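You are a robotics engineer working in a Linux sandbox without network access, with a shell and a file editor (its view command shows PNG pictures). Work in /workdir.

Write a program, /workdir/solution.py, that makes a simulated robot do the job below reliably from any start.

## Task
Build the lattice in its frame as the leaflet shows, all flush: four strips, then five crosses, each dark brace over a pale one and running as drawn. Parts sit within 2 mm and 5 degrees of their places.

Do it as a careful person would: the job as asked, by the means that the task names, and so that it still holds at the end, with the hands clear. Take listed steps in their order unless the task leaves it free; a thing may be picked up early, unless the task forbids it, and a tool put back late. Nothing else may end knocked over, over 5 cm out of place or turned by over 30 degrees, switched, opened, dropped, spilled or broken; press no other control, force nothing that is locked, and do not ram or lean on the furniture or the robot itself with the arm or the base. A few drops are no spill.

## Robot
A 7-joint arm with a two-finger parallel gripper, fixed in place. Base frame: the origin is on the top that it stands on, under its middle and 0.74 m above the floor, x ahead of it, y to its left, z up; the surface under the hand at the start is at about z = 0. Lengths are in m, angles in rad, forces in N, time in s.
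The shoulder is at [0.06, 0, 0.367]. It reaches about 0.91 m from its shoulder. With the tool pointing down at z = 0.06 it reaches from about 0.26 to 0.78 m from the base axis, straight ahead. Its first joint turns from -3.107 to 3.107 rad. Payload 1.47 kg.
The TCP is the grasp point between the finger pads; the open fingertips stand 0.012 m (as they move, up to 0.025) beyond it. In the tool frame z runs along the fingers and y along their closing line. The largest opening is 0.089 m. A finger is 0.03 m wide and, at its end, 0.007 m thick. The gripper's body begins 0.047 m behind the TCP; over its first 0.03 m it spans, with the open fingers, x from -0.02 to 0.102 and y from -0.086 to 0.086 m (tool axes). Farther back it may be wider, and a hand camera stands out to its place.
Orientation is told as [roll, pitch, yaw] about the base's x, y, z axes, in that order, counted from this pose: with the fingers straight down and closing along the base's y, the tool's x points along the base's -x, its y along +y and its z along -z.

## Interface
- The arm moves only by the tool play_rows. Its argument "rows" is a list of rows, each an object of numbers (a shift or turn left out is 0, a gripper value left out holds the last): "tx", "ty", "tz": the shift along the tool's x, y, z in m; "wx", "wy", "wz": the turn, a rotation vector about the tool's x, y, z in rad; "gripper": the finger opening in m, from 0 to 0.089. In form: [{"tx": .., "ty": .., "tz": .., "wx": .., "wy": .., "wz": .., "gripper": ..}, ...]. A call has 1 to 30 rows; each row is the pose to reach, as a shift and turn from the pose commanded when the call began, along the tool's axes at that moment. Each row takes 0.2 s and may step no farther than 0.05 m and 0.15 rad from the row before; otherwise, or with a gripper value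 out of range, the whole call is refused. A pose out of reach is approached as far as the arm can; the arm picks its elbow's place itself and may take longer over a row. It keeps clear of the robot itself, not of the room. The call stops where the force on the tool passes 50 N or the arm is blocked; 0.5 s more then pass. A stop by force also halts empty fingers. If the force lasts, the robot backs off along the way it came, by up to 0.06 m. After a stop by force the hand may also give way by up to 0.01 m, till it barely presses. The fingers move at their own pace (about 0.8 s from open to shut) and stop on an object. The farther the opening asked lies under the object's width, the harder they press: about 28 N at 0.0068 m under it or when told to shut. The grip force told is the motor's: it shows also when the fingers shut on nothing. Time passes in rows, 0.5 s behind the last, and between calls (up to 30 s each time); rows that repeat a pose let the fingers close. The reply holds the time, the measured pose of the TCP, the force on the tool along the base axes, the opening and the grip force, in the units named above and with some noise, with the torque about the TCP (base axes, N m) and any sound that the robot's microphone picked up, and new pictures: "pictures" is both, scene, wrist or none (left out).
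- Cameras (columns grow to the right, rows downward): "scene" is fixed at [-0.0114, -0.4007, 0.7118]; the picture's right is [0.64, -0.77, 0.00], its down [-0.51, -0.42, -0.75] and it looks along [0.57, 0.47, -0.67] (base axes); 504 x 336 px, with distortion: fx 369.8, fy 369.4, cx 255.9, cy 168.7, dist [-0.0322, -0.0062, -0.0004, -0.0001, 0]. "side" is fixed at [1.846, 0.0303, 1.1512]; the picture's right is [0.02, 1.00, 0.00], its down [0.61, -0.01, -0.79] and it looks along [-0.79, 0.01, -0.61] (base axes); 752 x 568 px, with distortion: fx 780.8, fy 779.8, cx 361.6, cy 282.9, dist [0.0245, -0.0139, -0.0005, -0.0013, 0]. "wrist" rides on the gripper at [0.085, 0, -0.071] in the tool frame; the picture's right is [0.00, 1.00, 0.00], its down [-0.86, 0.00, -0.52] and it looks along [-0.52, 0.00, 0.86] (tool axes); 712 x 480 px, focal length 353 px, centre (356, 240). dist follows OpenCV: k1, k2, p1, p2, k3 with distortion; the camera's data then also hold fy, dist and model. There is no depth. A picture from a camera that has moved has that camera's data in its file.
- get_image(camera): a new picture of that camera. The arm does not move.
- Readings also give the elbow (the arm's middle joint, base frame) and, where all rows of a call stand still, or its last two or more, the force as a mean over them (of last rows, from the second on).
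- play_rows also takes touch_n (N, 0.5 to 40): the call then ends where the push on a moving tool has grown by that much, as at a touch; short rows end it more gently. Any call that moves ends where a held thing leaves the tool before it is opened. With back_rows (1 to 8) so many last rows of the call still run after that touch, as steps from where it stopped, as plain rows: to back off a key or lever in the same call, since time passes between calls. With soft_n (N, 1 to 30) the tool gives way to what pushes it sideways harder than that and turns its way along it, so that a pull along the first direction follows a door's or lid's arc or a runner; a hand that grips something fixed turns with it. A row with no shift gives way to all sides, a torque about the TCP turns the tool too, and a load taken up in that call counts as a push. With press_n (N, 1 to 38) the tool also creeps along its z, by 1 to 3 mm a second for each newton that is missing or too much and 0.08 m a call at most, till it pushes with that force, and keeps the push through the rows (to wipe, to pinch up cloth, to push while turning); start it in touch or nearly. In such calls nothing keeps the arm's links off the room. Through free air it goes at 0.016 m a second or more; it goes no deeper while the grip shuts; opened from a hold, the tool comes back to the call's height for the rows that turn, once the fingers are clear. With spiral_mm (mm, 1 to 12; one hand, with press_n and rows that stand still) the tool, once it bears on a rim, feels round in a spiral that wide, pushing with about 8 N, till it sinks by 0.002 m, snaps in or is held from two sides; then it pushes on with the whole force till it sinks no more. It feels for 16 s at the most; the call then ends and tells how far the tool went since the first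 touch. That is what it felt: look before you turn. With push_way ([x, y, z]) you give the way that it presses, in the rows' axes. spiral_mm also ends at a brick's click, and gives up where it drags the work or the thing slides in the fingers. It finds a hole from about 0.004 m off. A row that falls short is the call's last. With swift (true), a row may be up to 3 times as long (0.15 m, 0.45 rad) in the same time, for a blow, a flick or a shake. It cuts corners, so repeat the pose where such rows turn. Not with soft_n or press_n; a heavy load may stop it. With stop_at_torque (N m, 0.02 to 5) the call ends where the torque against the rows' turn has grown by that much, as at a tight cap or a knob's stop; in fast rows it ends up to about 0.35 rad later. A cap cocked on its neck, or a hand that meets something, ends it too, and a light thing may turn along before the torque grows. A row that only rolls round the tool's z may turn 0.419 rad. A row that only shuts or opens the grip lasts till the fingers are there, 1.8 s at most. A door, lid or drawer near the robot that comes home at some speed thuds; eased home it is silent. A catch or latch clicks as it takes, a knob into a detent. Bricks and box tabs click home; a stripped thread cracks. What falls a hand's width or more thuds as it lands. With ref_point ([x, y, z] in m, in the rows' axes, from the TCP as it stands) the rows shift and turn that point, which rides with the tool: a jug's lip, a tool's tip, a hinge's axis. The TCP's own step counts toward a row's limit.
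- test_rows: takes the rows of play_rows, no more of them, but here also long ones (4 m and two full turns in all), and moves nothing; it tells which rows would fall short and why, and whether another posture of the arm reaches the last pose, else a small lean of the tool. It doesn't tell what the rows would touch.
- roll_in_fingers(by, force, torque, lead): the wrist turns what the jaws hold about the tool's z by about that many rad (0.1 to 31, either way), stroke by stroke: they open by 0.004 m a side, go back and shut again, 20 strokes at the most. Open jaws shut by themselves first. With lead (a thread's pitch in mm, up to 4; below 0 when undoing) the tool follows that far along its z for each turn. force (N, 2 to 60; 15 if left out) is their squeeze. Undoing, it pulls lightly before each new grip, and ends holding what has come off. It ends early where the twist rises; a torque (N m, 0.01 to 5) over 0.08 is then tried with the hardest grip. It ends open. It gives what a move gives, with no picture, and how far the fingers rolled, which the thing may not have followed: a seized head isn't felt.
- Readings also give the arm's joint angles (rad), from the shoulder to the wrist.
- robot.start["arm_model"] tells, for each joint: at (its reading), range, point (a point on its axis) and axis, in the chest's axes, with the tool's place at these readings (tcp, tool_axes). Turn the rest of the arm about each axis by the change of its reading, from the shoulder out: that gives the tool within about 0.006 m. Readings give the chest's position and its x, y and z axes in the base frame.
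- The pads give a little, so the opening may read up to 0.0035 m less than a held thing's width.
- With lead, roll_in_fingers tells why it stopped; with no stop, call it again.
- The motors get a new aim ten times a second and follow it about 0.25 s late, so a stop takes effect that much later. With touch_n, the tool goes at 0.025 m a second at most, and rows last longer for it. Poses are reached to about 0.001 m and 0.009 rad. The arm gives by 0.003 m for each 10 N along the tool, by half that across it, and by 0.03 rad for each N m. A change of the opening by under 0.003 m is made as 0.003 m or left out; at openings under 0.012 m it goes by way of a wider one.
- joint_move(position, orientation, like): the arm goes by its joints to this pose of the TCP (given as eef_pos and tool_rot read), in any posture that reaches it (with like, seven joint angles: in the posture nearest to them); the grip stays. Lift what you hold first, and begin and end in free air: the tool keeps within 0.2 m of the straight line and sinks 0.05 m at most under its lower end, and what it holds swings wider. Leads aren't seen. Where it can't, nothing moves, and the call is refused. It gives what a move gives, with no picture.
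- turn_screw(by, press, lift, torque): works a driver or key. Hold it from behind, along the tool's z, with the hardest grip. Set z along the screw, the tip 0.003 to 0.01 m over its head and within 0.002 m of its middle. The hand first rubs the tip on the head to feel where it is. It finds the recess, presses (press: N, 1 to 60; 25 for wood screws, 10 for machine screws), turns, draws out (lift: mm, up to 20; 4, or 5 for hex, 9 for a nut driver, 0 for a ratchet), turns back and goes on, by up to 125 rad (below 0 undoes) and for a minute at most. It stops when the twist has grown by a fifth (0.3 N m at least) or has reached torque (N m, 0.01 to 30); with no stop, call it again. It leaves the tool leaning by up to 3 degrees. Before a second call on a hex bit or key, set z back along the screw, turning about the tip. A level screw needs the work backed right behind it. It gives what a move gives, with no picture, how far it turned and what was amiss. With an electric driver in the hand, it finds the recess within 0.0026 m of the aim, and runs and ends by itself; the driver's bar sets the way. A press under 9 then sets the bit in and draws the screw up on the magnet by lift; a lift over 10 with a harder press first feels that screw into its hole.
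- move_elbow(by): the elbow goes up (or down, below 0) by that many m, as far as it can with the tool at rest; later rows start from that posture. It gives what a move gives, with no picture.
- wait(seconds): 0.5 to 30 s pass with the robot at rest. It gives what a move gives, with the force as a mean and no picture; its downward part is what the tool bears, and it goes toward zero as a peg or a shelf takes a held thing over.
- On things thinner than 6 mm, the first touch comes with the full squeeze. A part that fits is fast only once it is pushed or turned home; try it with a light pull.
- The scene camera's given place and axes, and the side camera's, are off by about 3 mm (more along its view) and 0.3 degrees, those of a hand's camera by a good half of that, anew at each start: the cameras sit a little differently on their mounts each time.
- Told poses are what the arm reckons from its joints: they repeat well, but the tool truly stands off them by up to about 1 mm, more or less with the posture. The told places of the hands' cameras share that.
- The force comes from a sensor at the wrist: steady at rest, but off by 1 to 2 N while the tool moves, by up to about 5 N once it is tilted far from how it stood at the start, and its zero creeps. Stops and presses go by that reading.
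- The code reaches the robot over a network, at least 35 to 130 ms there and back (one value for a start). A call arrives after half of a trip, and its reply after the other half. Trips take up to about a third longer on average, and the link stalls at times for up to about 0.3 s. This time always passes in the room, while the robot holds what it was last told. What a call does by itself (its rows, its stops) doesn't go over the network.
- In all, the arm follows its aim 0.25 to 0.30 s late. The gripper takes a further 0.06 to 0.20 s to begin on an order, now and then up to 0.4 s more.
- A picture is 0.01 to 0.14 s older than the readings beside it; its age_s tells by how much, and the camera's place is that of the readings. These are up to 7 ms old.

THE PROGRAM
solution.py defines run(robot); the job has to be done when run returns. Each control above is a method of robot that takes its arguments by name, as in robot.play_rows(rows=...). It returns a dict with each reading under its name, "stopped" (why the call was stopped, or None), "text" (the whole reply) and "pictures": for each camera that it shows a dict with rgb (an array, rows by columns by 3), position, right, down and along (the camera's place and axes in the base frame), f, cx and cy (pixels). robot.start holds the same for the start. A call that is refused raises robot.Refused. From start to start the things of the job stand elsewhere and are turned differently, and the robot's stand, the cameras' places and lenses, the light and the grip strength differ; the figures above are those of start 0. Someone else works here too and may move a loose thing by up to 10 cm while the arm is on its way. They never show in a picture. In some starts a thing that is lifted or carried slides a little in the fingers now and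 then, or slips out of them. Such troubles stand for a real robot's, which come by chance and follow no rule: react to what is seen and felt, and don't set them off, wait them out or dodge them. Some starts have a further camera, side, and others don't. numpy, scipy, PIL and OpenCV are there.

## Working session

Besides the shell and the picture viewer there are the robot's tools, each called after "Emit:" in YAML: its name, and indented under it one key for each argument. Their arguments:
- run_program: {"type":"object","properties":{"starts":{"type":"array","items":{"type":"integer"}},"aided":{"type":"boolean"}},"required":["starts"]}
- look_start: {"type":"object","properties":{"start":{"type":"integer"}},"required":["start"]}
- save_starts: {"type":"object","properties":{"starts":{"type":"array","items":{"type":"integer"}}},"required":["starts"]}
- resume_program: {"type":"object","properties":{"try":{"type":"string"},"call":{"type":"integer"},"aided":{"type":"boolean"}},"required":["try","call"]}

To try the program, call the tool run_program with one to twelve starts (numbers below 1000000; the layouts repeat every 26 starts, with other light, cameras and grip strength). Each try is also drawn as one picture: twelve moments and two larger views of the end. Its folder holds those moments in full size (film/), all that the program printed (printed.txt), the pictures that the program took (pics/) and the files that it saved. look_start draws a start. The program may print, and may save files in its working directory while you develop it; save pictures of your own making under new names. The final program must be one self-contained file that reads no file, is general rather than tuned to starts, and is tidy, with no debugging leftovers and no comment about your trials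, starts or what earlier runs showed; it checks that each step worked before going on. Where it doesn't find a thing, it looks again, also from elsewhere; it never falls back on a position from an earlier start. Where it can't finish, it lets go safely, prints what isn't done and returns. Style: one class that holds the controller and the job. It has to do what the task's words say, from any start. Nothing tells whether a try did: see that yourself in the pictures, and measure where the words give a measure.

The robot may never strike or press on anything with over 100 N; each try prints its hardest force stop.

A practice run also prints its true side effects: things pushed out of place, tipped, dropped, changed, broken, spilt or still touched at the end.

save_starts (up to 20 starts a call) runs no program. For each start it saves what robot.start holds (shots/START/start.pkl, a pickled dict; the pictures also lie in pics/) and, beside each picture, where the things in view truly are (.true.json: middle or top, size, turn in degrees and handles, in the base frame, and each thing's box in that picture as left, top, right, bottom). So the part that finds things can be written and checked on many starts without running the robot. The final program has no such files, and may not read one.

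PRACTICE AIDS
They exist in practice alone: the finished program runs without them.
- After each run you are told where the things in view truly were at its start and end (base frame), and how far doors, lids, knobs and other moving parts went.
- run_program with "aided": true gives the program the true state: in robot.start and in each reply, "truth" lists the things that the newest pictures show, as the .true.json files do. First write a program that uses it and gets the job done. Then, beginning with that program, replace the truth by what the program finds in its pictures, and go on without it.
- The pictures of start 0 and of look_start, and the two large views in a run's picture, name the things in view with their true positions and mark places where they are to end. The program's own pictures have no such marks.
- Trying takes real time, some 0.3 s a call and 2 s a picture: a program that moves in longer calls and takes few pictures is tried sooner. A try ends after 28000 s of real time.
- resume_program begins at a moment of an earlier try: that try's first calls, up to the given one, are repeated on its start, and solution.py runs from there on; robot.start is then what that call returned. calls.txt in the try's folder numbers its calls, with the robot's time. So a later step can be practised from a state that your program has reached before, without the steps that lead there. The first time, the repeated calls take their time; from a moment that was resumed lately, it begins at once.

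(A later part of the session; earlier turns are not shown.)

```bash
cd /workdir; cat src/c_vision*
```

```text
    # ------------------------------------------------------------------ pictures

    def make_view(self, picture, opening=None):
        """A picture with its camera. One from the wrist gets a mask that leaves out the fingers."""
        camera = np.eye(4)
        camera[:3, :3] = Rotation.from_matrix(np.array([picture[k] for k in ('right', 'down', 'along')]).T).as_matrix()
        camera[:3, 3] = picture['position']
        view = dict(rgb=np.array(picture['rgb'], np.float32), told=camera, on_hand=opening is not None,
                    focal=np.array([picture['f'], picture.get('fy', picture['f'])]),
                    centre=np.array([picture['cx'], picture['cy']]), dist=picture.get('dist'),
                    tool=self.tool, gain=self.gain, features={})
        view['free'] = np.pad(np.ones(np.array(view['rgb'].shape[:2]) - 4, np.uint8), 2)
        if view['on_hand']:
            view['rgb'] *= self.gain
            tip = self.tip_at(opening)
            for side in (-1, 1):
                for piece in FINGER_SHAPE:
                    corners = [(x, side * (opening / 2 + y * MM), tip + z * MM) for y, z in piece for x in (-0.017, 0.017)]
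                    self.paint(view, view['free'], carry(self.tool, corners))
        return view

    def paint(self, view, layer, corners, value=0):
        """Fills a layer of a picture where it shows the convex body with these corners."""
        cv2.fillConvexPoly(layer, cv2.convexHull(np.round(self.project(view, corners)).astype(np.int32)), value)

    def camera(self, view):
        return view['told'] @ self.mount if view['on_hand'] else view['told']

    def project(self, view, points):
        camera = self.camera(view)
        local = (points - camera[:3, 3]) @ camera[:3, :3]
        flat = np.clip(local[..., :2] / np.maximum(local[..., 2:], 1e-3), -2.5, 2.5)
        if view['dist'] is not None:
            radius2 = np.minimum((flat ** 2).sum(-1, keepdims=True), 1.5)
            flat = flat * (1 + view['dist'][0] * radius2 + view['dist'][1] * radius2 ** 2)
        return view['centre'] + view['focal'] * flat

    @staticmethod
    def pixels(image, where, method=cv2.INTER_LINEAR):
        where = np.asarray(where, np.float32)
        if where.ndim == 2:
            return cv2.remap(image, where[None], None, method)[0]
        return cv2.remap(image, where, None, method)

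    def sample(self, view, points, image=None):
        """What a picture shows at these points, and which of them it shows at all."""
        where = self.project(view, points)
        seen = self.pixels(view['free'], where, cv2.INTER_NEAREST) > 0
        return self.pixels(view['rgb'] if image is None else image, where), seen

    @staticmethod
    def feature(view, name):
        """For each pixel, how much it looks like one of the materials, from 0 to 1."""
        if name not in view['features']:
            red, green, blue = cv2.split(cv2.GaussianBlur(view['rgb'], (0, 0), 0.7) + 4)
            warm, cool = np.log(red / green), np.log(blue / green)
            view['features'][name] = {
                'warm': lambda: ramp(warm, -0.3, 0.4),
                'green': lambda: ramp(warm, -0.1, -0.18),
                'orange': lambda: ramp(warm, 0.1, 0.3),
                'wood': lambda: np.maximum(ramp(abs(warm - 0.02), 0.12, 0.07) * ramp(cool, -0.05, -0.11) * ramp(green, 45, 70),
                                           ramp(abs(warm - 0.02), 0.16, 0.11) * ramp(green, 203, 218)),
                'pale': lambda: LatticeJob.feature(view, 'wood') * ramp(green, 100, 210),
                'dark': lambda: ramp(green, 135, 110) * ramp(warm, 0.04, 0.12) * ramp(warm - cool, 0.85, 0.7),
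                'paper': lambda: ramp(red, 140, 190) * ramp(abs(warm), 0.14, 0.08) * ramp(cool, -0.16, -0.1),
            }[name]().astype(np.float32)
        return view['features'][name]

    def search(self, views, marks, centre, span, yaws, step, plane=np.eye(4)):
        """The best place of a pattern round a centre, with its score.

        Marks are (material, points, weight); the points' z is their height over the plane.
        """
        pad = int(max(np.hypot(*points[:, :2].T).max() for _, points, _ in marks) / step) + 2
        size = 2 * int(span / step) + 1
        axis = (np.arange(size + 2 * pad) - size // 2 - pad) * step
        maps, spots, weights, layers = {}, [], [], []
        for name, points, weight in marks:
            for point in points:
                key = name, round(point[2], 4)
                if key not in maps:
                    layer = carry(plane, grid(centre[0] + axis, centre[1] + axis, key[1])).reshape(len(axis), -1, 3)
                    values, seen = map(np.array, zip(*[self.sample(v, layer, self.feature(v, name)) for v in views]))
                    maps[key] = ((values * seen).sum(0) / np.maximum(seen.sum(0), 1)).astype(np.float32)
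                spots.append(point)
                weights.append(weight / len(points))
                layers.append(maps[key])
        best = (-np.inf, None)
        for yaw in yaws:
            total = np.zeros((size, size), np.float32)
            cells = np.round(carry(pose(yaw=yaw), spots)[:, :2] / step).astype(int) + pad
            for (i, j), weight, layer in zip(cells, weights, layers):
                cv2.scaleAdd(layer[i:i + size, j:j + size], weight, total, total)
            i, j = np.unravel_index(total.argmax(), total.shape)
            if total[i, j] > best[0]:
                best = (float(total[i, j]), pose(centre[0] + axis[pad + i], centre[1] + axis[pad + j], 0, yaw))
        return best

    def search_finely(self, views, marks, centre, span, yaws, step):
        _, rough = self.search(views, marks, centre, span, yaws, step)
        near = yaw_of(rough) + np.linspace(-1.5, 1.5, 13) * (yaws[1] - yaws[0])
        return self.search(views, marks, rough[:2, 3], 2.5 * step, near, step / 3)

    # ------------------------------------------------------------------ fitting edges

    @staticmethod
    def frame_edges():
        """The frame's upper edges, but for the slots and the stretches beside the cleats."""
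        inner = [(FRAME_INNER, y) for y in (FRAME_INNER, 35 * MM, 27 * MM, -27 * MM, -35 * MM, -FRAME_INNER)]
        outer = [(FRAME_OUTER, y) for y in (-FRAME_OUTER, -45 * MM, 45 * MM, FRAME_OUTER)]
        ends = inner + outer
        side = np.vstack([outline(ends[k:k + 2], 4 * MM) for k in range(0, len(ends), 2)])
        return np.vstack([turned(side, pose(yaw=k * np.pi / 2)) for k in range(4)])

    @staticmethod
    def part_edges(kind):
        end, side, notch = HALF_LENGTH[kind], THICKNESS / 2, NOTCH_HALF
        shoulder = end - 2.5 * MM
        if kind == 'long':
            inner, outer = STRIP_OFFSET - notch, STRIP_OFFSET + notch
            chains = [[(0, -side), (inner, -side), (inner, side), (0, side)],
                      [(outer, -side), (end, -side), (end, side), (outer, side), (outer, -side)]]
        elif kind == 'short':
            chains = [[(0, -side), (end, -side), (end, side), (0, side)]]
        else:
            root = 4.2 * MM if kind == 'pale' else 0
            chains = [[(root, -side), (shoulder, -side), (end, -0.5 * MM)], [(end, 0.5 * MM), (shoulder, side), (root, side)]]
            if root:
                chains.append([(root, side), (root, -side)])
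        half = np.vstack([outline(chain, 3 * MM) for chain in chains])
        return np.vstack([half, turned(half, pose(yaw=np.pi))])

    def trace(self, view, edges, body, window, dark, with_foot):
        """Looks across the model's edges for the true ones.

        Returns the model points that were found, their pixels, their normals in the picture and
        whether each could have been seen.
        """
        placed = turned(edges, body)
        at = self.project(view, placed[:, :3])
        along = self.project(view, placed[:, :3] + 1e-4 * np.cross(body[:3, 2], placed[:, 3:])) - at
        normal = np.c_[along[:, 1], -along[:, 0]] / np.maximum(np.linalg.norm(along, axis=1), 1e-9)[:, None]
        normal *= np.sign(((self.project(view, placed[:, :3] + 1e-4 * placed[:, 3:]) - at) * normal).sum(1))[:, None]
        foot = self.project(view, placed[:, :3] - HEIGHT * body[:3, 2])
        wall = ((foot - at) * normal).sum(1)
        bare, walled = wall < 0.4, wall > 4
        groups = [(edges[:, :3], at, bare, INTO_SHADE if dark else INTO_LIGHT), (edges[:, :3], at, walled, INTO_LIGHT)]
        if with_foot:
            groups.append((edges[:, :3] - [0, 0, HEIGHT], foot, walled & (abs(edges[:, 0]) > abs(edges[:, 0]).max() - 3 * MM), INTO_SHADE))
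        steps = np.arange(-window - 2, window + 2.01, 0.25)
        found, expected = [], 0
        for points, start, use, keys in groups:
            use = use & (self.pixels(view['free'], start, cv2.INTER_NEAREST) > 0)
            if not use.any():
                continue
            expected += use.sum()
            points, start, across = points[use], start[use], normal[use]
            line = start[:, None] + across[:, None] * steps[:, None]
            beside = np.c_[-across[:, 1], across[:, 0]][:, None] * 0.8
            profile = sum(self.pixels(view['rgb'], line + k * beside, cv2.INTER_CUBIC) for k in (-1, 0, 1)) / 3
            slope = np.linalg.norm(np.maximum(-4 * gaussian_filter1d(profile, 2.5, axis=1, order=1) @ keys.T, 0), axis=2)
            peak = slope[:, 8:-8].argmax(1) + 8
            rows = np.arange(len(peak))
            before, top, after = (slope[rows, peak + k] for k in (-1, 0, 1))
            shift = steps[peak] + 0.125 * (before - after) / np.minimum(before - 2 * top + after, -1e-6)
            hit = start + across * shift[:, None]
            good = (top > 4) & (top >= before) & (top >= after)
            for k in (-2, 2):
                good &= self.pixels(view['free'], hit + k * across * (k < 0 or not with_foot), cv2.INTER_NEAREST) > 0
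            found.append(np.c_[points, hit, across][good])
        found = np.vstack(found) if found else np.zeros((0, 7))
        return found[:, :3], found[:, 3:5], found[:, 5:], expected

    def fit(self, views, edges, guess, spread, windows, dark=False, with_foot=False, calibrate=False):
        """Fits a body's pose to its edges, and with calibrate also the wrist camera's seat.

        Spread is how far the guess may be off in each of six ways. Returns the pose and the share
        of the edges that fit it.
        """
        spread = np.r_[spread, 0.4, [2.5 * MM] * 3 * calibrate, [5e-3] * 3 * calibrate]
        state, traces = np.zeros(len(spread)), []

        def misfit(state):
            value = state * spread
            body = guess @ twist(value)
            if calibrate:
                self.mount = twist(value[7:])
            gaps = [((self.project(view, carry(body, points)) - hit) * normal).sum(1) + value[6]
                    for view, (points, hit, normal, _) in zip(views, traces)]
            return np.concatenate(gaps)

        def robust(state, scale):
            gaps = misfit(state) / scale
            return np.r_[np.sign(gaps) * np.sqrt(np.log1p(gaps ** 2)), state]

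        for window in windows:
            traces = [self.trace(view, edges, guess @ twist(state * spread), window, dark, with_foot) for view in views]
            state = least_squares(robust, state, args=(max(0.4, window / 5),), diff_step=None, max_nfev=25).x
        share = (abs(misfit(state)) < 0.8).sum() / max(sum(t[3] for t in traces), 12)
        self.dbg = (views, traces, misfit(state), state * spread)  #D
        return guess @ twist(state * spread), share
```

```bash
cd /workdir; cat src/d_survey*
```

```text
    # ------------------------------------------------------------------ finding the things

    def find_frame(self, views, centre, span):
        marks = [('warm', square(99 * MM, 12, FRAME_TOP), 1), ('warm', square(60 * MM, 6, FRAME_TOP), -0.6),
                 ('warm', square(120 * MM, 8, FRAME_TOP), -0.4)]
        score, frame = self.search_finely(views, marks, centre, span, np.arange(0, 90, 3) * DEG, 4 * MM)
        return frame @ pose(z=FRAME_TOP) if score > 0.5 else None

    def calibrate(self, views):
        """Fits the frame and the camera's seat together, and balances the colours. Returns whether the frame fits."""
        self.frame, share = self.fit(views, self.frame_edges(), self.frame, [3 * MM, 3 * MM, 0, 0, 0, 0.02],
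                                     (10, 7, 4, 2, 2), calibrate=True)
        board = carry(self.frame, square(45 * MM, 7, BOARD_TOP - FRAME_TOP))
        gains = []
        for view in views:
            colours, seen = self.sample(view, board)
            if seen.sum() > 5:
                balance = (BOARD_COLOUR / np.median(colours[seen], axis=0)).astype(np.float32)
                view.update(rgb=view['rgb'] * balance, gain=view['gain'] * balance, features={})
                gains.append(view['gain'])
        self.gain = np.median(gains, axis=0)
        print('calibration', round(share, 2), offset(np.eye(4), self.mount) * 1e3, self.gain)  #D
        return share > 0.5

    def sides(self):
        return [self.frame @ pose(yaw=k * np.pi / 2) for k in range(4)]

    def brightness(self, views, points):
        colours, seen = map(np.concatenate, zip(*[self.sample(view, points) for view in views]))
        return colours[seen, 0].mean() if seen.any() else np.nan

    def align_frame(self, views):
        """Turns the frame's x toward the deep slots, which take the long strips, and rightward on the leaflet."""
        backs = grid([-97.5 * MM, 97.5 * MM], [-STRIP_OFFSET, STRIP_OFFSET], 0)
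        turns = self.sides()
        shade = [self.brightness(views, carry(turn, backs)) for turn in turns]
        print('slots', np.round(shade))  #D
        self.frame = max(turns[int(shade[1] < shade[0])::2], key=lambda turn: turn[:3, 0] @ self.leaflet[:3, 0])

    @staticmethod
    def plan_marks():
        ring, cells = 99 * MM * PLAN_SCALE, CELL_PITCH * PLAN_SCALE
        inside = np.array([(cells, 0, 0), (-cells, 0, 0), (0, cells, 0), (0, -cells, 0)])
        return [('orange', square(ring, 5), 1), ('orange', inside, -0.5), ('green', inside, 0.3),
                ('orange', square(1.5 * ring, 7), -0.5)]

    def find_leaflet(self, views):
        """The leaflet's pose in the middle of its lower edge, with y pointing away from the reader."""
        sheet = pose(roll=np.pi / 2 - SHEET_LEAN)
        marks = [(name, carry(sheet, points + [*PLAN_CENTRE, 0]), weight) for name, points, weight in self.plan_marks()]
        heights = PLAN_CENTRE[1] + 99 * MM * PLAN_SCALE * np.array([-1.5, -0.5, 0.5, 1.5])
        margin = np.vstack([grid(np.linspace(-0.195, 0.195, 14), heights[0], 0), grid([-0.203, 0.195], heights, 0)])
        beside = grid([-0.225, 0.225], heights, 0)
        marks += [('paper', carry(sheet, margin), 0.6), ('paper', carry(sheet, beside), -0.3)]
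        score, leaflet = self.search_finely(views, marks, self.frame[:2, 3], 0.42, np.arange(0, 360, 3) * DEG, 4.5 * MM)
        print('leaflet', round(score, 2), (leaflet @ pose(y=0.0965))[:2, 3], yaw_of(leaflet) / DEG)  #D
        return leaflet if score > 0.9 else None

    def read_plan(self, view):
        """The five crosses of the drawing from above: each cell's middle and the way its dark brace runs; or None."""
        sheet = self.leaflet @ pose(roll=np.pi / 2 - SHEET_LEAN)
        cells = grid([-CELL_PITCH, 0, CELL_PITCH], [-CELL_PITCH, 0, CELL_PITCH], 0)
        band = grid(np.r_[-26:-7:3, 8:27:3] * MM, np.arange(-3, 4) * MM, 0)
        marks = [('warm', square(half * MM * PLAN_SCALE, 10), weight)
                 for half, weight in ((94, 0.5), (104, 0.5), (84, -0.5), (114, -0.5))]
        score, drawing = self.search([view], marks, PLAN_CENTRE, 10 * MM, np.arange(-3, 4) * DEG, 0.5 * MM, sheet)
        if score < 0.2 or not self.sample(view, carry(sheet @ drawing, square(0.04, 7)))[1].all():
            return None
        shade = np.array([[self.brightness([view], carry(sheet @ drawing, PLAN_SCALE * carry(pose(*cell, yaw=way), band)))
                           for way in (np.pi / 4, -np.pi / 4)] for cell in cells])
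        contrast = shade[:, 1] - shade[:, 0]
        print('plan', round(score, 2), np.round(contrast))  #D
        order = np.argsort(-abs(contrast))
        if abs(contrast[order[4]]) < max(15, 2 * abs(contrast[order[5]])):
            return None
        return [(cells[k], np.sign(contrast[k]) * np.pi / 4) for k in sorted(order[:5])]

    def find_rack(self, views, name, centre, span, yaws):
        half = np.array(RACK_HALF[name])
        places = [place for place in RACK_PLACES[name] if place not in self.taken]
        rows = np.unique([y for _, _, y in RACK_PLACES[name]])
        lands = grid(np.linspace(-0.9, 0.9, 7) * half[0], np.r_[rows[0] - 0.013, rows[1:] - RACK_PITCH / 2, rows[-1] + 0.013], RACK_TOP)
        marks = [('green', lands, 1), ('green', square(half + 10 * MM, 9, RACK_TOP), -1)]
        if name == 'strips':
            marks.append(('dark', grid(np.linspace(-0.9, 0.9, 9) * half[0], rows, RACKED_TOP), -1.5))
        for kind, x, y in places:
            material = 'dark' if kind == 'dark' else 'pale'
            top = grid(x + np.linspace(-1, 1, 8) * (HALF_LENGTH[kind] - 3 * MM), y, RACKED_TOP)
            ends = grid(x + np.array([-1, 1]) * (HALF_LENGTH[kind] + 4 * MM), y, RACKED_TOP)
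            around = np.vstack([top[1::2] + [0, 9 * MM, 0], top[::2] - [0, 9 * MM, 0], ends, ends])
            marks += [(material, top, 1 / len(places)), (material, around, -1 / len(places))]
        score, rack = self.search_finely(views, marks, centre, span, yaws, 3 * MM)
        print('rack', name, round(score, 2), rack[:2, 3], round(yaw_of(rack) / DEG - 90, 1))  #D
        return rack if score > (0.9 if places else 0.6) else None

    def find_racks(self, views):
        for name in RACK_PLACES:
            if name not in self.racks:
                rack = self.find_rack(views, name, self.frame[:2, 3], 0.42, np.arange(0, 360, 3) * DEG)
                if rack is not None:
                    self.racks[name] = self.notched_side(views, rack) if name == 'strips' else rack

    def notched_side(self, views, rack):
        """The strip rack's pose, turned so that the strips with their notches up are the long ones."""
        def notch_depth(turn):
            spots = [grid([-x, x], [0.5 * RACK_PITCH, 1.5 * RACK_PITCH], RACKED_TOP) for x in (STRIP_OFFSET, 0.05)]
            return self.brightness(views, carry(turn, spots[1])) - self.brightness(views, carry(turn, spots[0]))
        print('notches', notch_depth(rack), notch_depth(rack @ pose(yaw=np.pi)))  #D
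        return max([rack, rack @ pose(yaw=np.pi)], key=notch_depth)

    def overview(self, spread=0.0):
        """Four pictures of the bench from high above the frame, or from that far round it."""
        x, y = self.frame[:2, 3]
        turns = np.arctan2(y, x - SHOULDER[0]) + np.array([-135, -45, 45, 135]) * DEG
        views = []
        for turn in turns[::-1] if self.wrist_turn(self.aim)[1] < 0 else turns:
            tools = [pose(x, y, HIGH, turn) @ pose(-share * spread) @ HAND_DOWN for share in (1, 0.5, 0)]
            self.travel(max(tools, key=lambda tool: min(self.margin(tool), 0.01)), WIDE_OPEN)
            views.append(self.look())
        return views

    def search_frame(self):
        """Finds the frame in the first pictures or, failing that, by looking about."""
        views = [self.make_view(picture, self.opening if name == 'wrist' else None)
                 for name, picture in self.robot.start['pictures'].items() if name != 'side']
        self.rise(0.38)
        for bearing in np.array([0, 0, 50, -50, 100, -100]) * DEG:
            frame = self.find_frame(views, (0.3, 0), 0.7)
            if frame is not None:
                return frame
            self.jump(pose(z=0.45, yaw=bearing) @ pose(0.5, yaw=np.pi / 2 * (-1) ** len(views)) @ HAND_DOWN)
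            views = [self.look()]
        raise LookupError('the frame was not found')

    def survey(self):
        """Finds the frame, the leaflet and the racks, and measures the fingers. Returns the leaflet's plan."""
        self.frame = self.search_frame()
        x, y = self.frame[:2, 3]
        bearing = np.arctan2(y, x - SHOULDER[0])
        self.jump(pose(x, y, 0.38, bearing - 135 * DEG) @ HAND_DOWN)
        views = []
        for spread in (0, 0.1, -0.08):
            views += self.overview(spread)
            frame = self.find_frame(views, (x, y), 0.06)
            if frame is not None:
                self.frame = frame
                fitted = self.calibrate(views)
                self.leaflet = self.find_leaflet(views)
                self.find_racks(views)
                if fitted and self.leaflet is not None and len(self.racks) == len(RACK_PLACES):
                    break
        else:
            raise LookupError('the frame, the leaflet and the racks were not all found')
        self.first_views = views[:]
        for height, turn, aside in ((0.2, 90, 0.07), (0.2, 0, -0.07), (0.2, -90, 0.07), (0.13, -45, -0.05), (0.13, 45, 0.05)):
            tool = pose(*self.frame[:2, 3], height, bearing + turn * DEG) @ HAND_DOWN
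            self.travel(max((tool @ pose(y=aside), tool @ pose(y=-aside), tool), key=lambda t: min(self.margin(t), 0.01)))
            views.append(self.look())
        if not self.calibrate(views):
            raise LookupError('the frame could not be measured')
        self.align_frame(views)
        self.mark_strays(self.first_views)
        plan = self.study_leaflet()
        self.say('frame', self.frame[:2, 3] * 1e3, yaw_of(self.frame) / DEG, 'plan', [int(a / DEG) for c, a in plan])  #D
        tool = self.fingers_down(np.eye(4))
        self.tip += self.press(max((self.either_way(side @ pose(y=RIM_MIDDLE), tool) for side in self.sides()),
                                   key=lambda spot: self.ease(spot @ tool)))
        return plan

    def study_leaflet(self):
        for height, turn in ((0.2, 0), (0.25, 0.5), (0.25, -0.5), (0.3, 0)):
            drawing = carry(self.leaflet @ pose(roll=np.pi / 2 - SHEET_LEAN), [*PLAN_CENTRE, 0])
            plan = self.read_plan(self.look_at(drawing, height, yaw_of(self.leaflet) - np.pi / 2 + turn))
            if plan is not None:
                return plan
            leaflet = self.find_leaflet(self.overview())
            self.leaflet = self.leaflet if leaflet is None else leaflet
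        raise LookupError('the leaflet could not be read')
```

```bash
cd /workdir; cat src/e_job*
```

```text
    # ------------------------------------------------------------------ taking a part

    def grips(self, kind):
        """The grips for setting a part in, best first: whether by the ends, and the tool's pose in the part's axes."""
        shift, most = {'long': (15 * MM, 12), 'short': (10 * MM, 12)}.get(kind, (0, 36))
        grips = [(12.2 * DEG, False, self.fingers_down(pose(x=shift, z=-6.5 * MM)))]
        for lean in np.arange(-most, most + 1, 3) * DEG:
            depth = min(8 * MM if kind == 'dark' else 10 * MM, 12.5 * MM - FINGER_HALF * abs(np.sin(lean)))
            grips.append((abs(lean), False, self.fingers_down(pose(x=shift, z=-depth, pitch=lean))))
        for lean in np.arange(0, 40, 3) * DEG if kind not in STRIPS else ():
            spot = pose(z=9 * MM * np.sin(lean) - 11 * MM, yaw=np.pi / 2, pitch=-lean)
            longer = self.tip - self.tip_at(2 * HALF_LENGTH[kind])
            grips.append((lean + 12.5 * DEG, True, self.fingers_down(spot @ pose(x=6 * MM, z=-longer))))
        return [grip[1:] for grip in sorted(grips, key=lambda grip: grip[0])]

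    def choose_grip(self, kind, part, goal):
        """The best grip that has room and that the arm can bring to the goal, or None.

        With it come the part's pose, end for end as it suits, and a slight tilt if the arm needs that to reach it.
        """
        for roll, (by_ends, grip) in product((0, -3 * DEG, 3 * DEG), self.grips(kind)):
            tilt = pose(z=-HEIGHT, roll=roll) @ pose(z=HEIGHT)
            opening = WIDE_OPEN if by_ends else PINCH_OPEN
            start, end = self.either_way(part, tilt @ grip, opening), self.either_way(goal, grip, opening)
            if (min(self.ease(start @ tilt @ grip, opening), self.ease(end @ grip, opening)) > 0.5
                    and self.headroom(carry(start @ tilt @ grip, self.finger_points(opening))).min() > 0):
                return by_ends, grip, start, tilt
        return None

    def find_part(self, view, kind, near):
        """The exact pose of a part that stands near this one, or None."""
        material, half, z = 'dark' if kind == 'dark' else 'pale', HALF_LENGTH[kind], near[2, 3]
        top = grid(np.linspace(-1, 1, 14) * (half - 3 * MM), [-1.5 * MM, 1.5 * MM], z)
        far = -np.sign(about(near, self.camera(view))[0, 3])
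        ends = np.array([far] if kind == 'dark' else [-1, 1])  # a dark brace's near end face looks like its top
        marks = [(material, top, 1), (material, top * [1, 3.2, 1], -0.7),
                 (material, grid(ends * (half - 1.5 * MM), 0, z), 0.3), (material, grid(ends * (half + MM), 0, z), -0.3)]
        score, rough = self.search([view], marks, near[:2, 3], 8 * MM, yaw_of(near) + np.arange(-4, 5) * MM / half, 0.7 * MM)
        edges, dark = self.part_edges(kind), kind == 'dark'
        fits = [self.fit([view], edges, rough @ pose(along, 0, z, swing / half), [1.5 * MM, MM, 0.2 * MM, 0, 0, 0.02], (6, 3, 2, 2), dark)
                for along, swing in product((0, -3.5 * MM, 3.5 * MM), (0, -0.8 * MM, 0.8 * MM))]
        tips = edges[abs(edges[:, 3]) > 0.5]
        part, share = max(fits, key=lambda fit: fit[1] + 0.5 * self.fit([view], tips, fit[0], np.zeros(6), (2,), dark)[1])
        self.say('part', kind, 'score %.2f share %.2f' % (score, share), 'fit', offset(near, part)[[0, 1, 2, 5]] * 1e3, 'grow %.2f' % self.dbg[3][6])  #D
        self.dump('part')  #D
        return part if score > 0.25 and share > 0.66 else None

    def grasp(self, kind, part, goal):
        """Takes a standing part and lifts it."""
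        choice = self.choose_grip(kind, part, goal)
        if choice is None:
            raise RuntimeError('the fingers cannot get at it')
        by_ends, grip, part, tilt = choice
        self.say('GRASP', kind, 'ends' if by_ends else 'faces', 'lean %.0f' % np.degrees(np.arccos(min(1, -grip[2, 2]))), 'q7 %.1f' % self.wrist_turn(part @ grip)[1], 'margin %.3f' % self.margin(part @ tilt @ grip, WIDE_OPEN if by_ends else PINCH_OPEN), 'tilt %.0f' % (tilt[2, 1] / DEG))  #D
        self.travel(pose(z=0.04) @ part @ tilt @ grip, WIDE_OPEN if by_ends else PINCH_OPEN + 3 * MM)
        part = self.find_part(self.look(), kind, part)
        if part is None:
            raise RuntimeError('it is not where it should be')
        part = part @ tilt
        self.move(pose(z=0.016) @ part @ grip, 0.012, WIDE_OPEN if by_ends else PINCH_OPEN)
        if not self.move(part @ grip, 3 * MM, touch_n=6):
            raise RuntimeError('the fingers did not get down round it')
        self.set_grip(0.066 if by_ends else 0.0)
        self.say('grip', self.opening, self.reply['grasp_force'], 'err', offset(part @ grip, self.tool) * 1e3)  #D
        if abs(self.opening - (2 * HALF_LENGTH[kind] if by_ends else THICKNESS)) > 3.6 * MM:
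            self.release()
            raise RuntimeError('the fingers did not close on it')
        miss = offset(part, self.tool @ np.linalg.inv(grip))
        free = [0, 1, 1, 1, 0, 1] if by_ends else [1, 0, 1, 0, 1, 0]
        self.kind, self.by_ends, self.held = kind, by_ends, np.linalg.inv(grip) @ twist(-miss * free)
        self.lift()

    def lift(self):
        self.move(pose(z=0.012) @ self.aim, 3 * MM)
        self.rise(max(TRAVEL_HEIGHT, self.aim[2, 3] + 0.02))

    def release(self):
        self.held = None
        self.set_grip(min(WIDE_OPEN, max(PINCH_OPEN, self.opening + (0.012 if self.opening > 0.05 else 9 * MM))))
        self.move(pose(z=0.022) @ self.aim, 6 * MM)

    def pick(self, kind, goal):
        """Takes the next part of a kind from its rack, where the row is emptied from one end."""
        name = 'strips' if kind in STRIPS else 'braces'
        spots = {place: self.racks[name] @ pose(*place[1:], RACKED_TOP)
                 for place in RACK_PLACES[name] if place[0] == kind and place not in self.taken}
        rows = [place[2] for place in RACK_PLACES[name] if place not in self.taken and place[1] == next(iter(spots))[1]]
        place = min((place for place in spots if place[2] in (min(rows), max(rows))),
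                    key=lambda p: np.linalg.norm(spots[p][:2, 3] - self.frame[:2, 3]))
        self.taken.add(place)
        self.stray = spots[place][:3, 3]
        self.grasp(kind, spots[place], goal)

    def check_held(self, view):
        """Whether the part still sits in the fingers as it was taken. Refines its pose there."""
        edges, guess, dark = self.part_edges(self.kind), view['tool'] @ self.held, self.kind == 'dark'
        if self.by_ends:
            spread = [0.5 * MM, MM, MM, 0.02, 0.006, 0.03]
        else:
            ahead = carry(self.held, edges[:, :3])[:, 0]
            edges = edges[(ahead > 18 * MM) | (ahead < -55 * MM) | ((abs(edges[:, 3]) > 0.5) & (ahead < -18 * MM))]
            spread = [0.5 * MM, 0.3 * MM, 0.3 * MM, 0, 0.003, 0.004 if self.kind in STRIPS else 0.002]
        part, share = self.fit([view], edges, guess, spread, (6, 3, 2), dark, True)
        self.dump('held')  #D
        self.say('held share %.2f' % share, offset(guess, part) * 1e3, 'grow %.2f' % self.dbg[3][6], 'w', self.opening)  #D
        if share > 0.5:
            self.held = about(view['tool'], part)
            if not self.by_ends and not dark:
                miss = offset(self.jaw, self.held @ HAND_DOWN)
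                self.jaw = self.jaw @ pose(y=0.6 * (miss[1] - miss[0] * miss[5]), yaw=0.6 * miss[5] * (self.kind in STRIPS))
        return share > 0.25

    # ------------------------------------------------------------------ setting a part in

    def aim_at(self, place):
        """Brings the held part over its place and looks at both. Returns the place as it is seen from there."""
        goal = self.either_way(self.frame @ place, np.linalg.inv(self.held), self.opening)
        self.travel(pose(z=0.075) @ goal @ np.linalg.inv(self.held))
        view = self.look()
        frame, share = self.fit([view], self.frame_edges(), self.frame, [2 * MM, 2 * MM, MM, 2e-3, 2e-3, 0.01], (6, 3, 2))
        self.say('frame share %.2f' % share, offset(self.frame, frame) * 1e3)  #D
        if share > 0.5:
            goal = frame @ about(self.frame, goal)
        if not self.check_held(view):
            raise RuntimeError('it has moved in the fingers')
        return pose(*goal[:3, 3], yaw_of(goal))

    def insert(self, goal):
        """Sets the held part into its place: one end goes in first and bears on the wall, then the other follows."""
        half, grip, dip = HALF_LENGTH[self.kind], np.linalg.inv(self.held), 3 * MM
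        tilt, aside = dip / half, np.eye(4)

        def tool(x, z, pitch):
            """The tool's pose with the part's leading lower corner at x and z from its place at the rim."""
            return goal @ aside @ pose(half + x, 0, z, pitch=pitch) @ pose(-half, 0, HEIGHT) @ grip

        def corners():
            """Where the two lower corners are, from their places at the level of the rim."""
            return carry(about(goal, self.tool @ self.held), grid([half, -half], 0, -HEIGHT)) - grid([half, -half], 0, 0)

        def go(x, z, pitch):
            target = tool(x, z, pitch)
            if not self.follow(self.line(self.aim, target, 1.5 * MM, tilt / 3) + [target] * 3, touch_n=14):
                raise RuntimeError('it is blocked')
            self.say('  ', np.array([x, z]) * 1e3, corners()[0] * 1e3, corners()[1, 1:] * 1e3, 'F', (self.force - rest) @ goal[:3, :3])  #D
            return (self.force - rest) @ goal[:3, :3]

        x = END_PLAY - 2.5 * MM
        self.move(tool(x, 0.022, tilt), 0.012)
        rest, above = self.force, tool(x, 2.5 * MM, tilt)
        free = self.move(above, 4 * MM, touch_n=4)
        for _ in range(15):
            misses = corners()[:, 1]
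            if not free or abs(misses).max() < (0.35 * MM if self.kind in STRIPS else 0.5 * MM):
                break
            aside = aside @ pose(y=-0.4 * misses.mean(), yaw=-0.4 * (misses[0] - misses[1]) / (2 * half))
            above = tool(x, 2.5 * MM, tilt)
            detour = pose(z=2 * MM) @ above @ twist(self.random.uniform(-1, 1, 6) * [2 * MM, 3 * MM, 0, 0, 0, 0.03])
            free = self.play([detour, above, above, above], touch_n=6)
        self.say('   settled', _, misses * 1e3, self.force - rest)  #D
        if not free:
            raise RuntimeError('it hangs too low in the fingers')
        rest = self.force
        if go(x, -dip, tilt)[2] > 2:
            raise RuntimeError('it stands on the rim')
        if not any(go(END_PLAY + beyond * MM, -dip, tilt)[0] < -0.8 for beyond in (-0.5, 0.5, 1.5, 2.5)):
            raise RuntimeError('its end does not meet the wall')
        wall = corners()[0, 0] + dip * tilt
        go(wall + 0.5 * MM, -dip - 0.5 * MM, 0)
        tips = carry(grip, grid([-FINGER_HALF, FINGER_HALF], 0, self.tip_at(self.opening)))
        last = (1.5 * MM - tips[:, 2].min() if self.by_ends or self.kind == 'dark' else 2 * MM) - HEIGHT
        x = wall - END_PLAY
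        for z in np.linspace(-dip - MM, last, int(-last / 0.005) + 1):
            force = go(x, z, 0)
            if abs(force[0]) > 0.8:
                x += force[0] / SIDE_STIFFNESS + 0.4 * MM * np.sign(force[0])
                force = go(x, z, 0)
            if force[2] > 3:
                break
        self.release()

    def press(self, spot, force=20):
        """Presses on a spot with the shut fingers. Returns how far above it they stop."""
        tools = [self.fingers_down(spot @ pose(yaw=yaw)) for yaw in (0, np.pi)]
        tool = max(tools, key=lambda t: (self.ease(t) > 0.5, t[:3, 0] @ self.aim[:3, 0]))
        above = pose(z=0.018) @ tool
        way = offset(self.aim, above)
        if np.linalg.norm(way[:2]) < 0.15 and np.linalg.norm(way[3:]) < 0.8 and self.aim[2, 3] < TRAVEL_HEIGHT:
            self.move(above, 0.02, 0.0)
        else:
            self.travel(above, 0.0)
        rest = self.force  #D
        self.move(pose(z=-force * 0.2 * MM) @ tool, 2 * MM, touch_n=force)
        height = self.tool[2, 3] - tool[2, 3]
        self.say('  touch %.1f' % (height * 1e3), 'F', self.force - rest)  #D
        self.move(above, 0.01)
        self.trim()
        return height

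    def press_flush(self, spots):
        """Presses on some spots, harder if need be. Returns whether they all are level with the frame."""
        return any(max([self.press(spot, force) for spot in spots]) < 0.8 * MM for force in (20, 20, 32))
```

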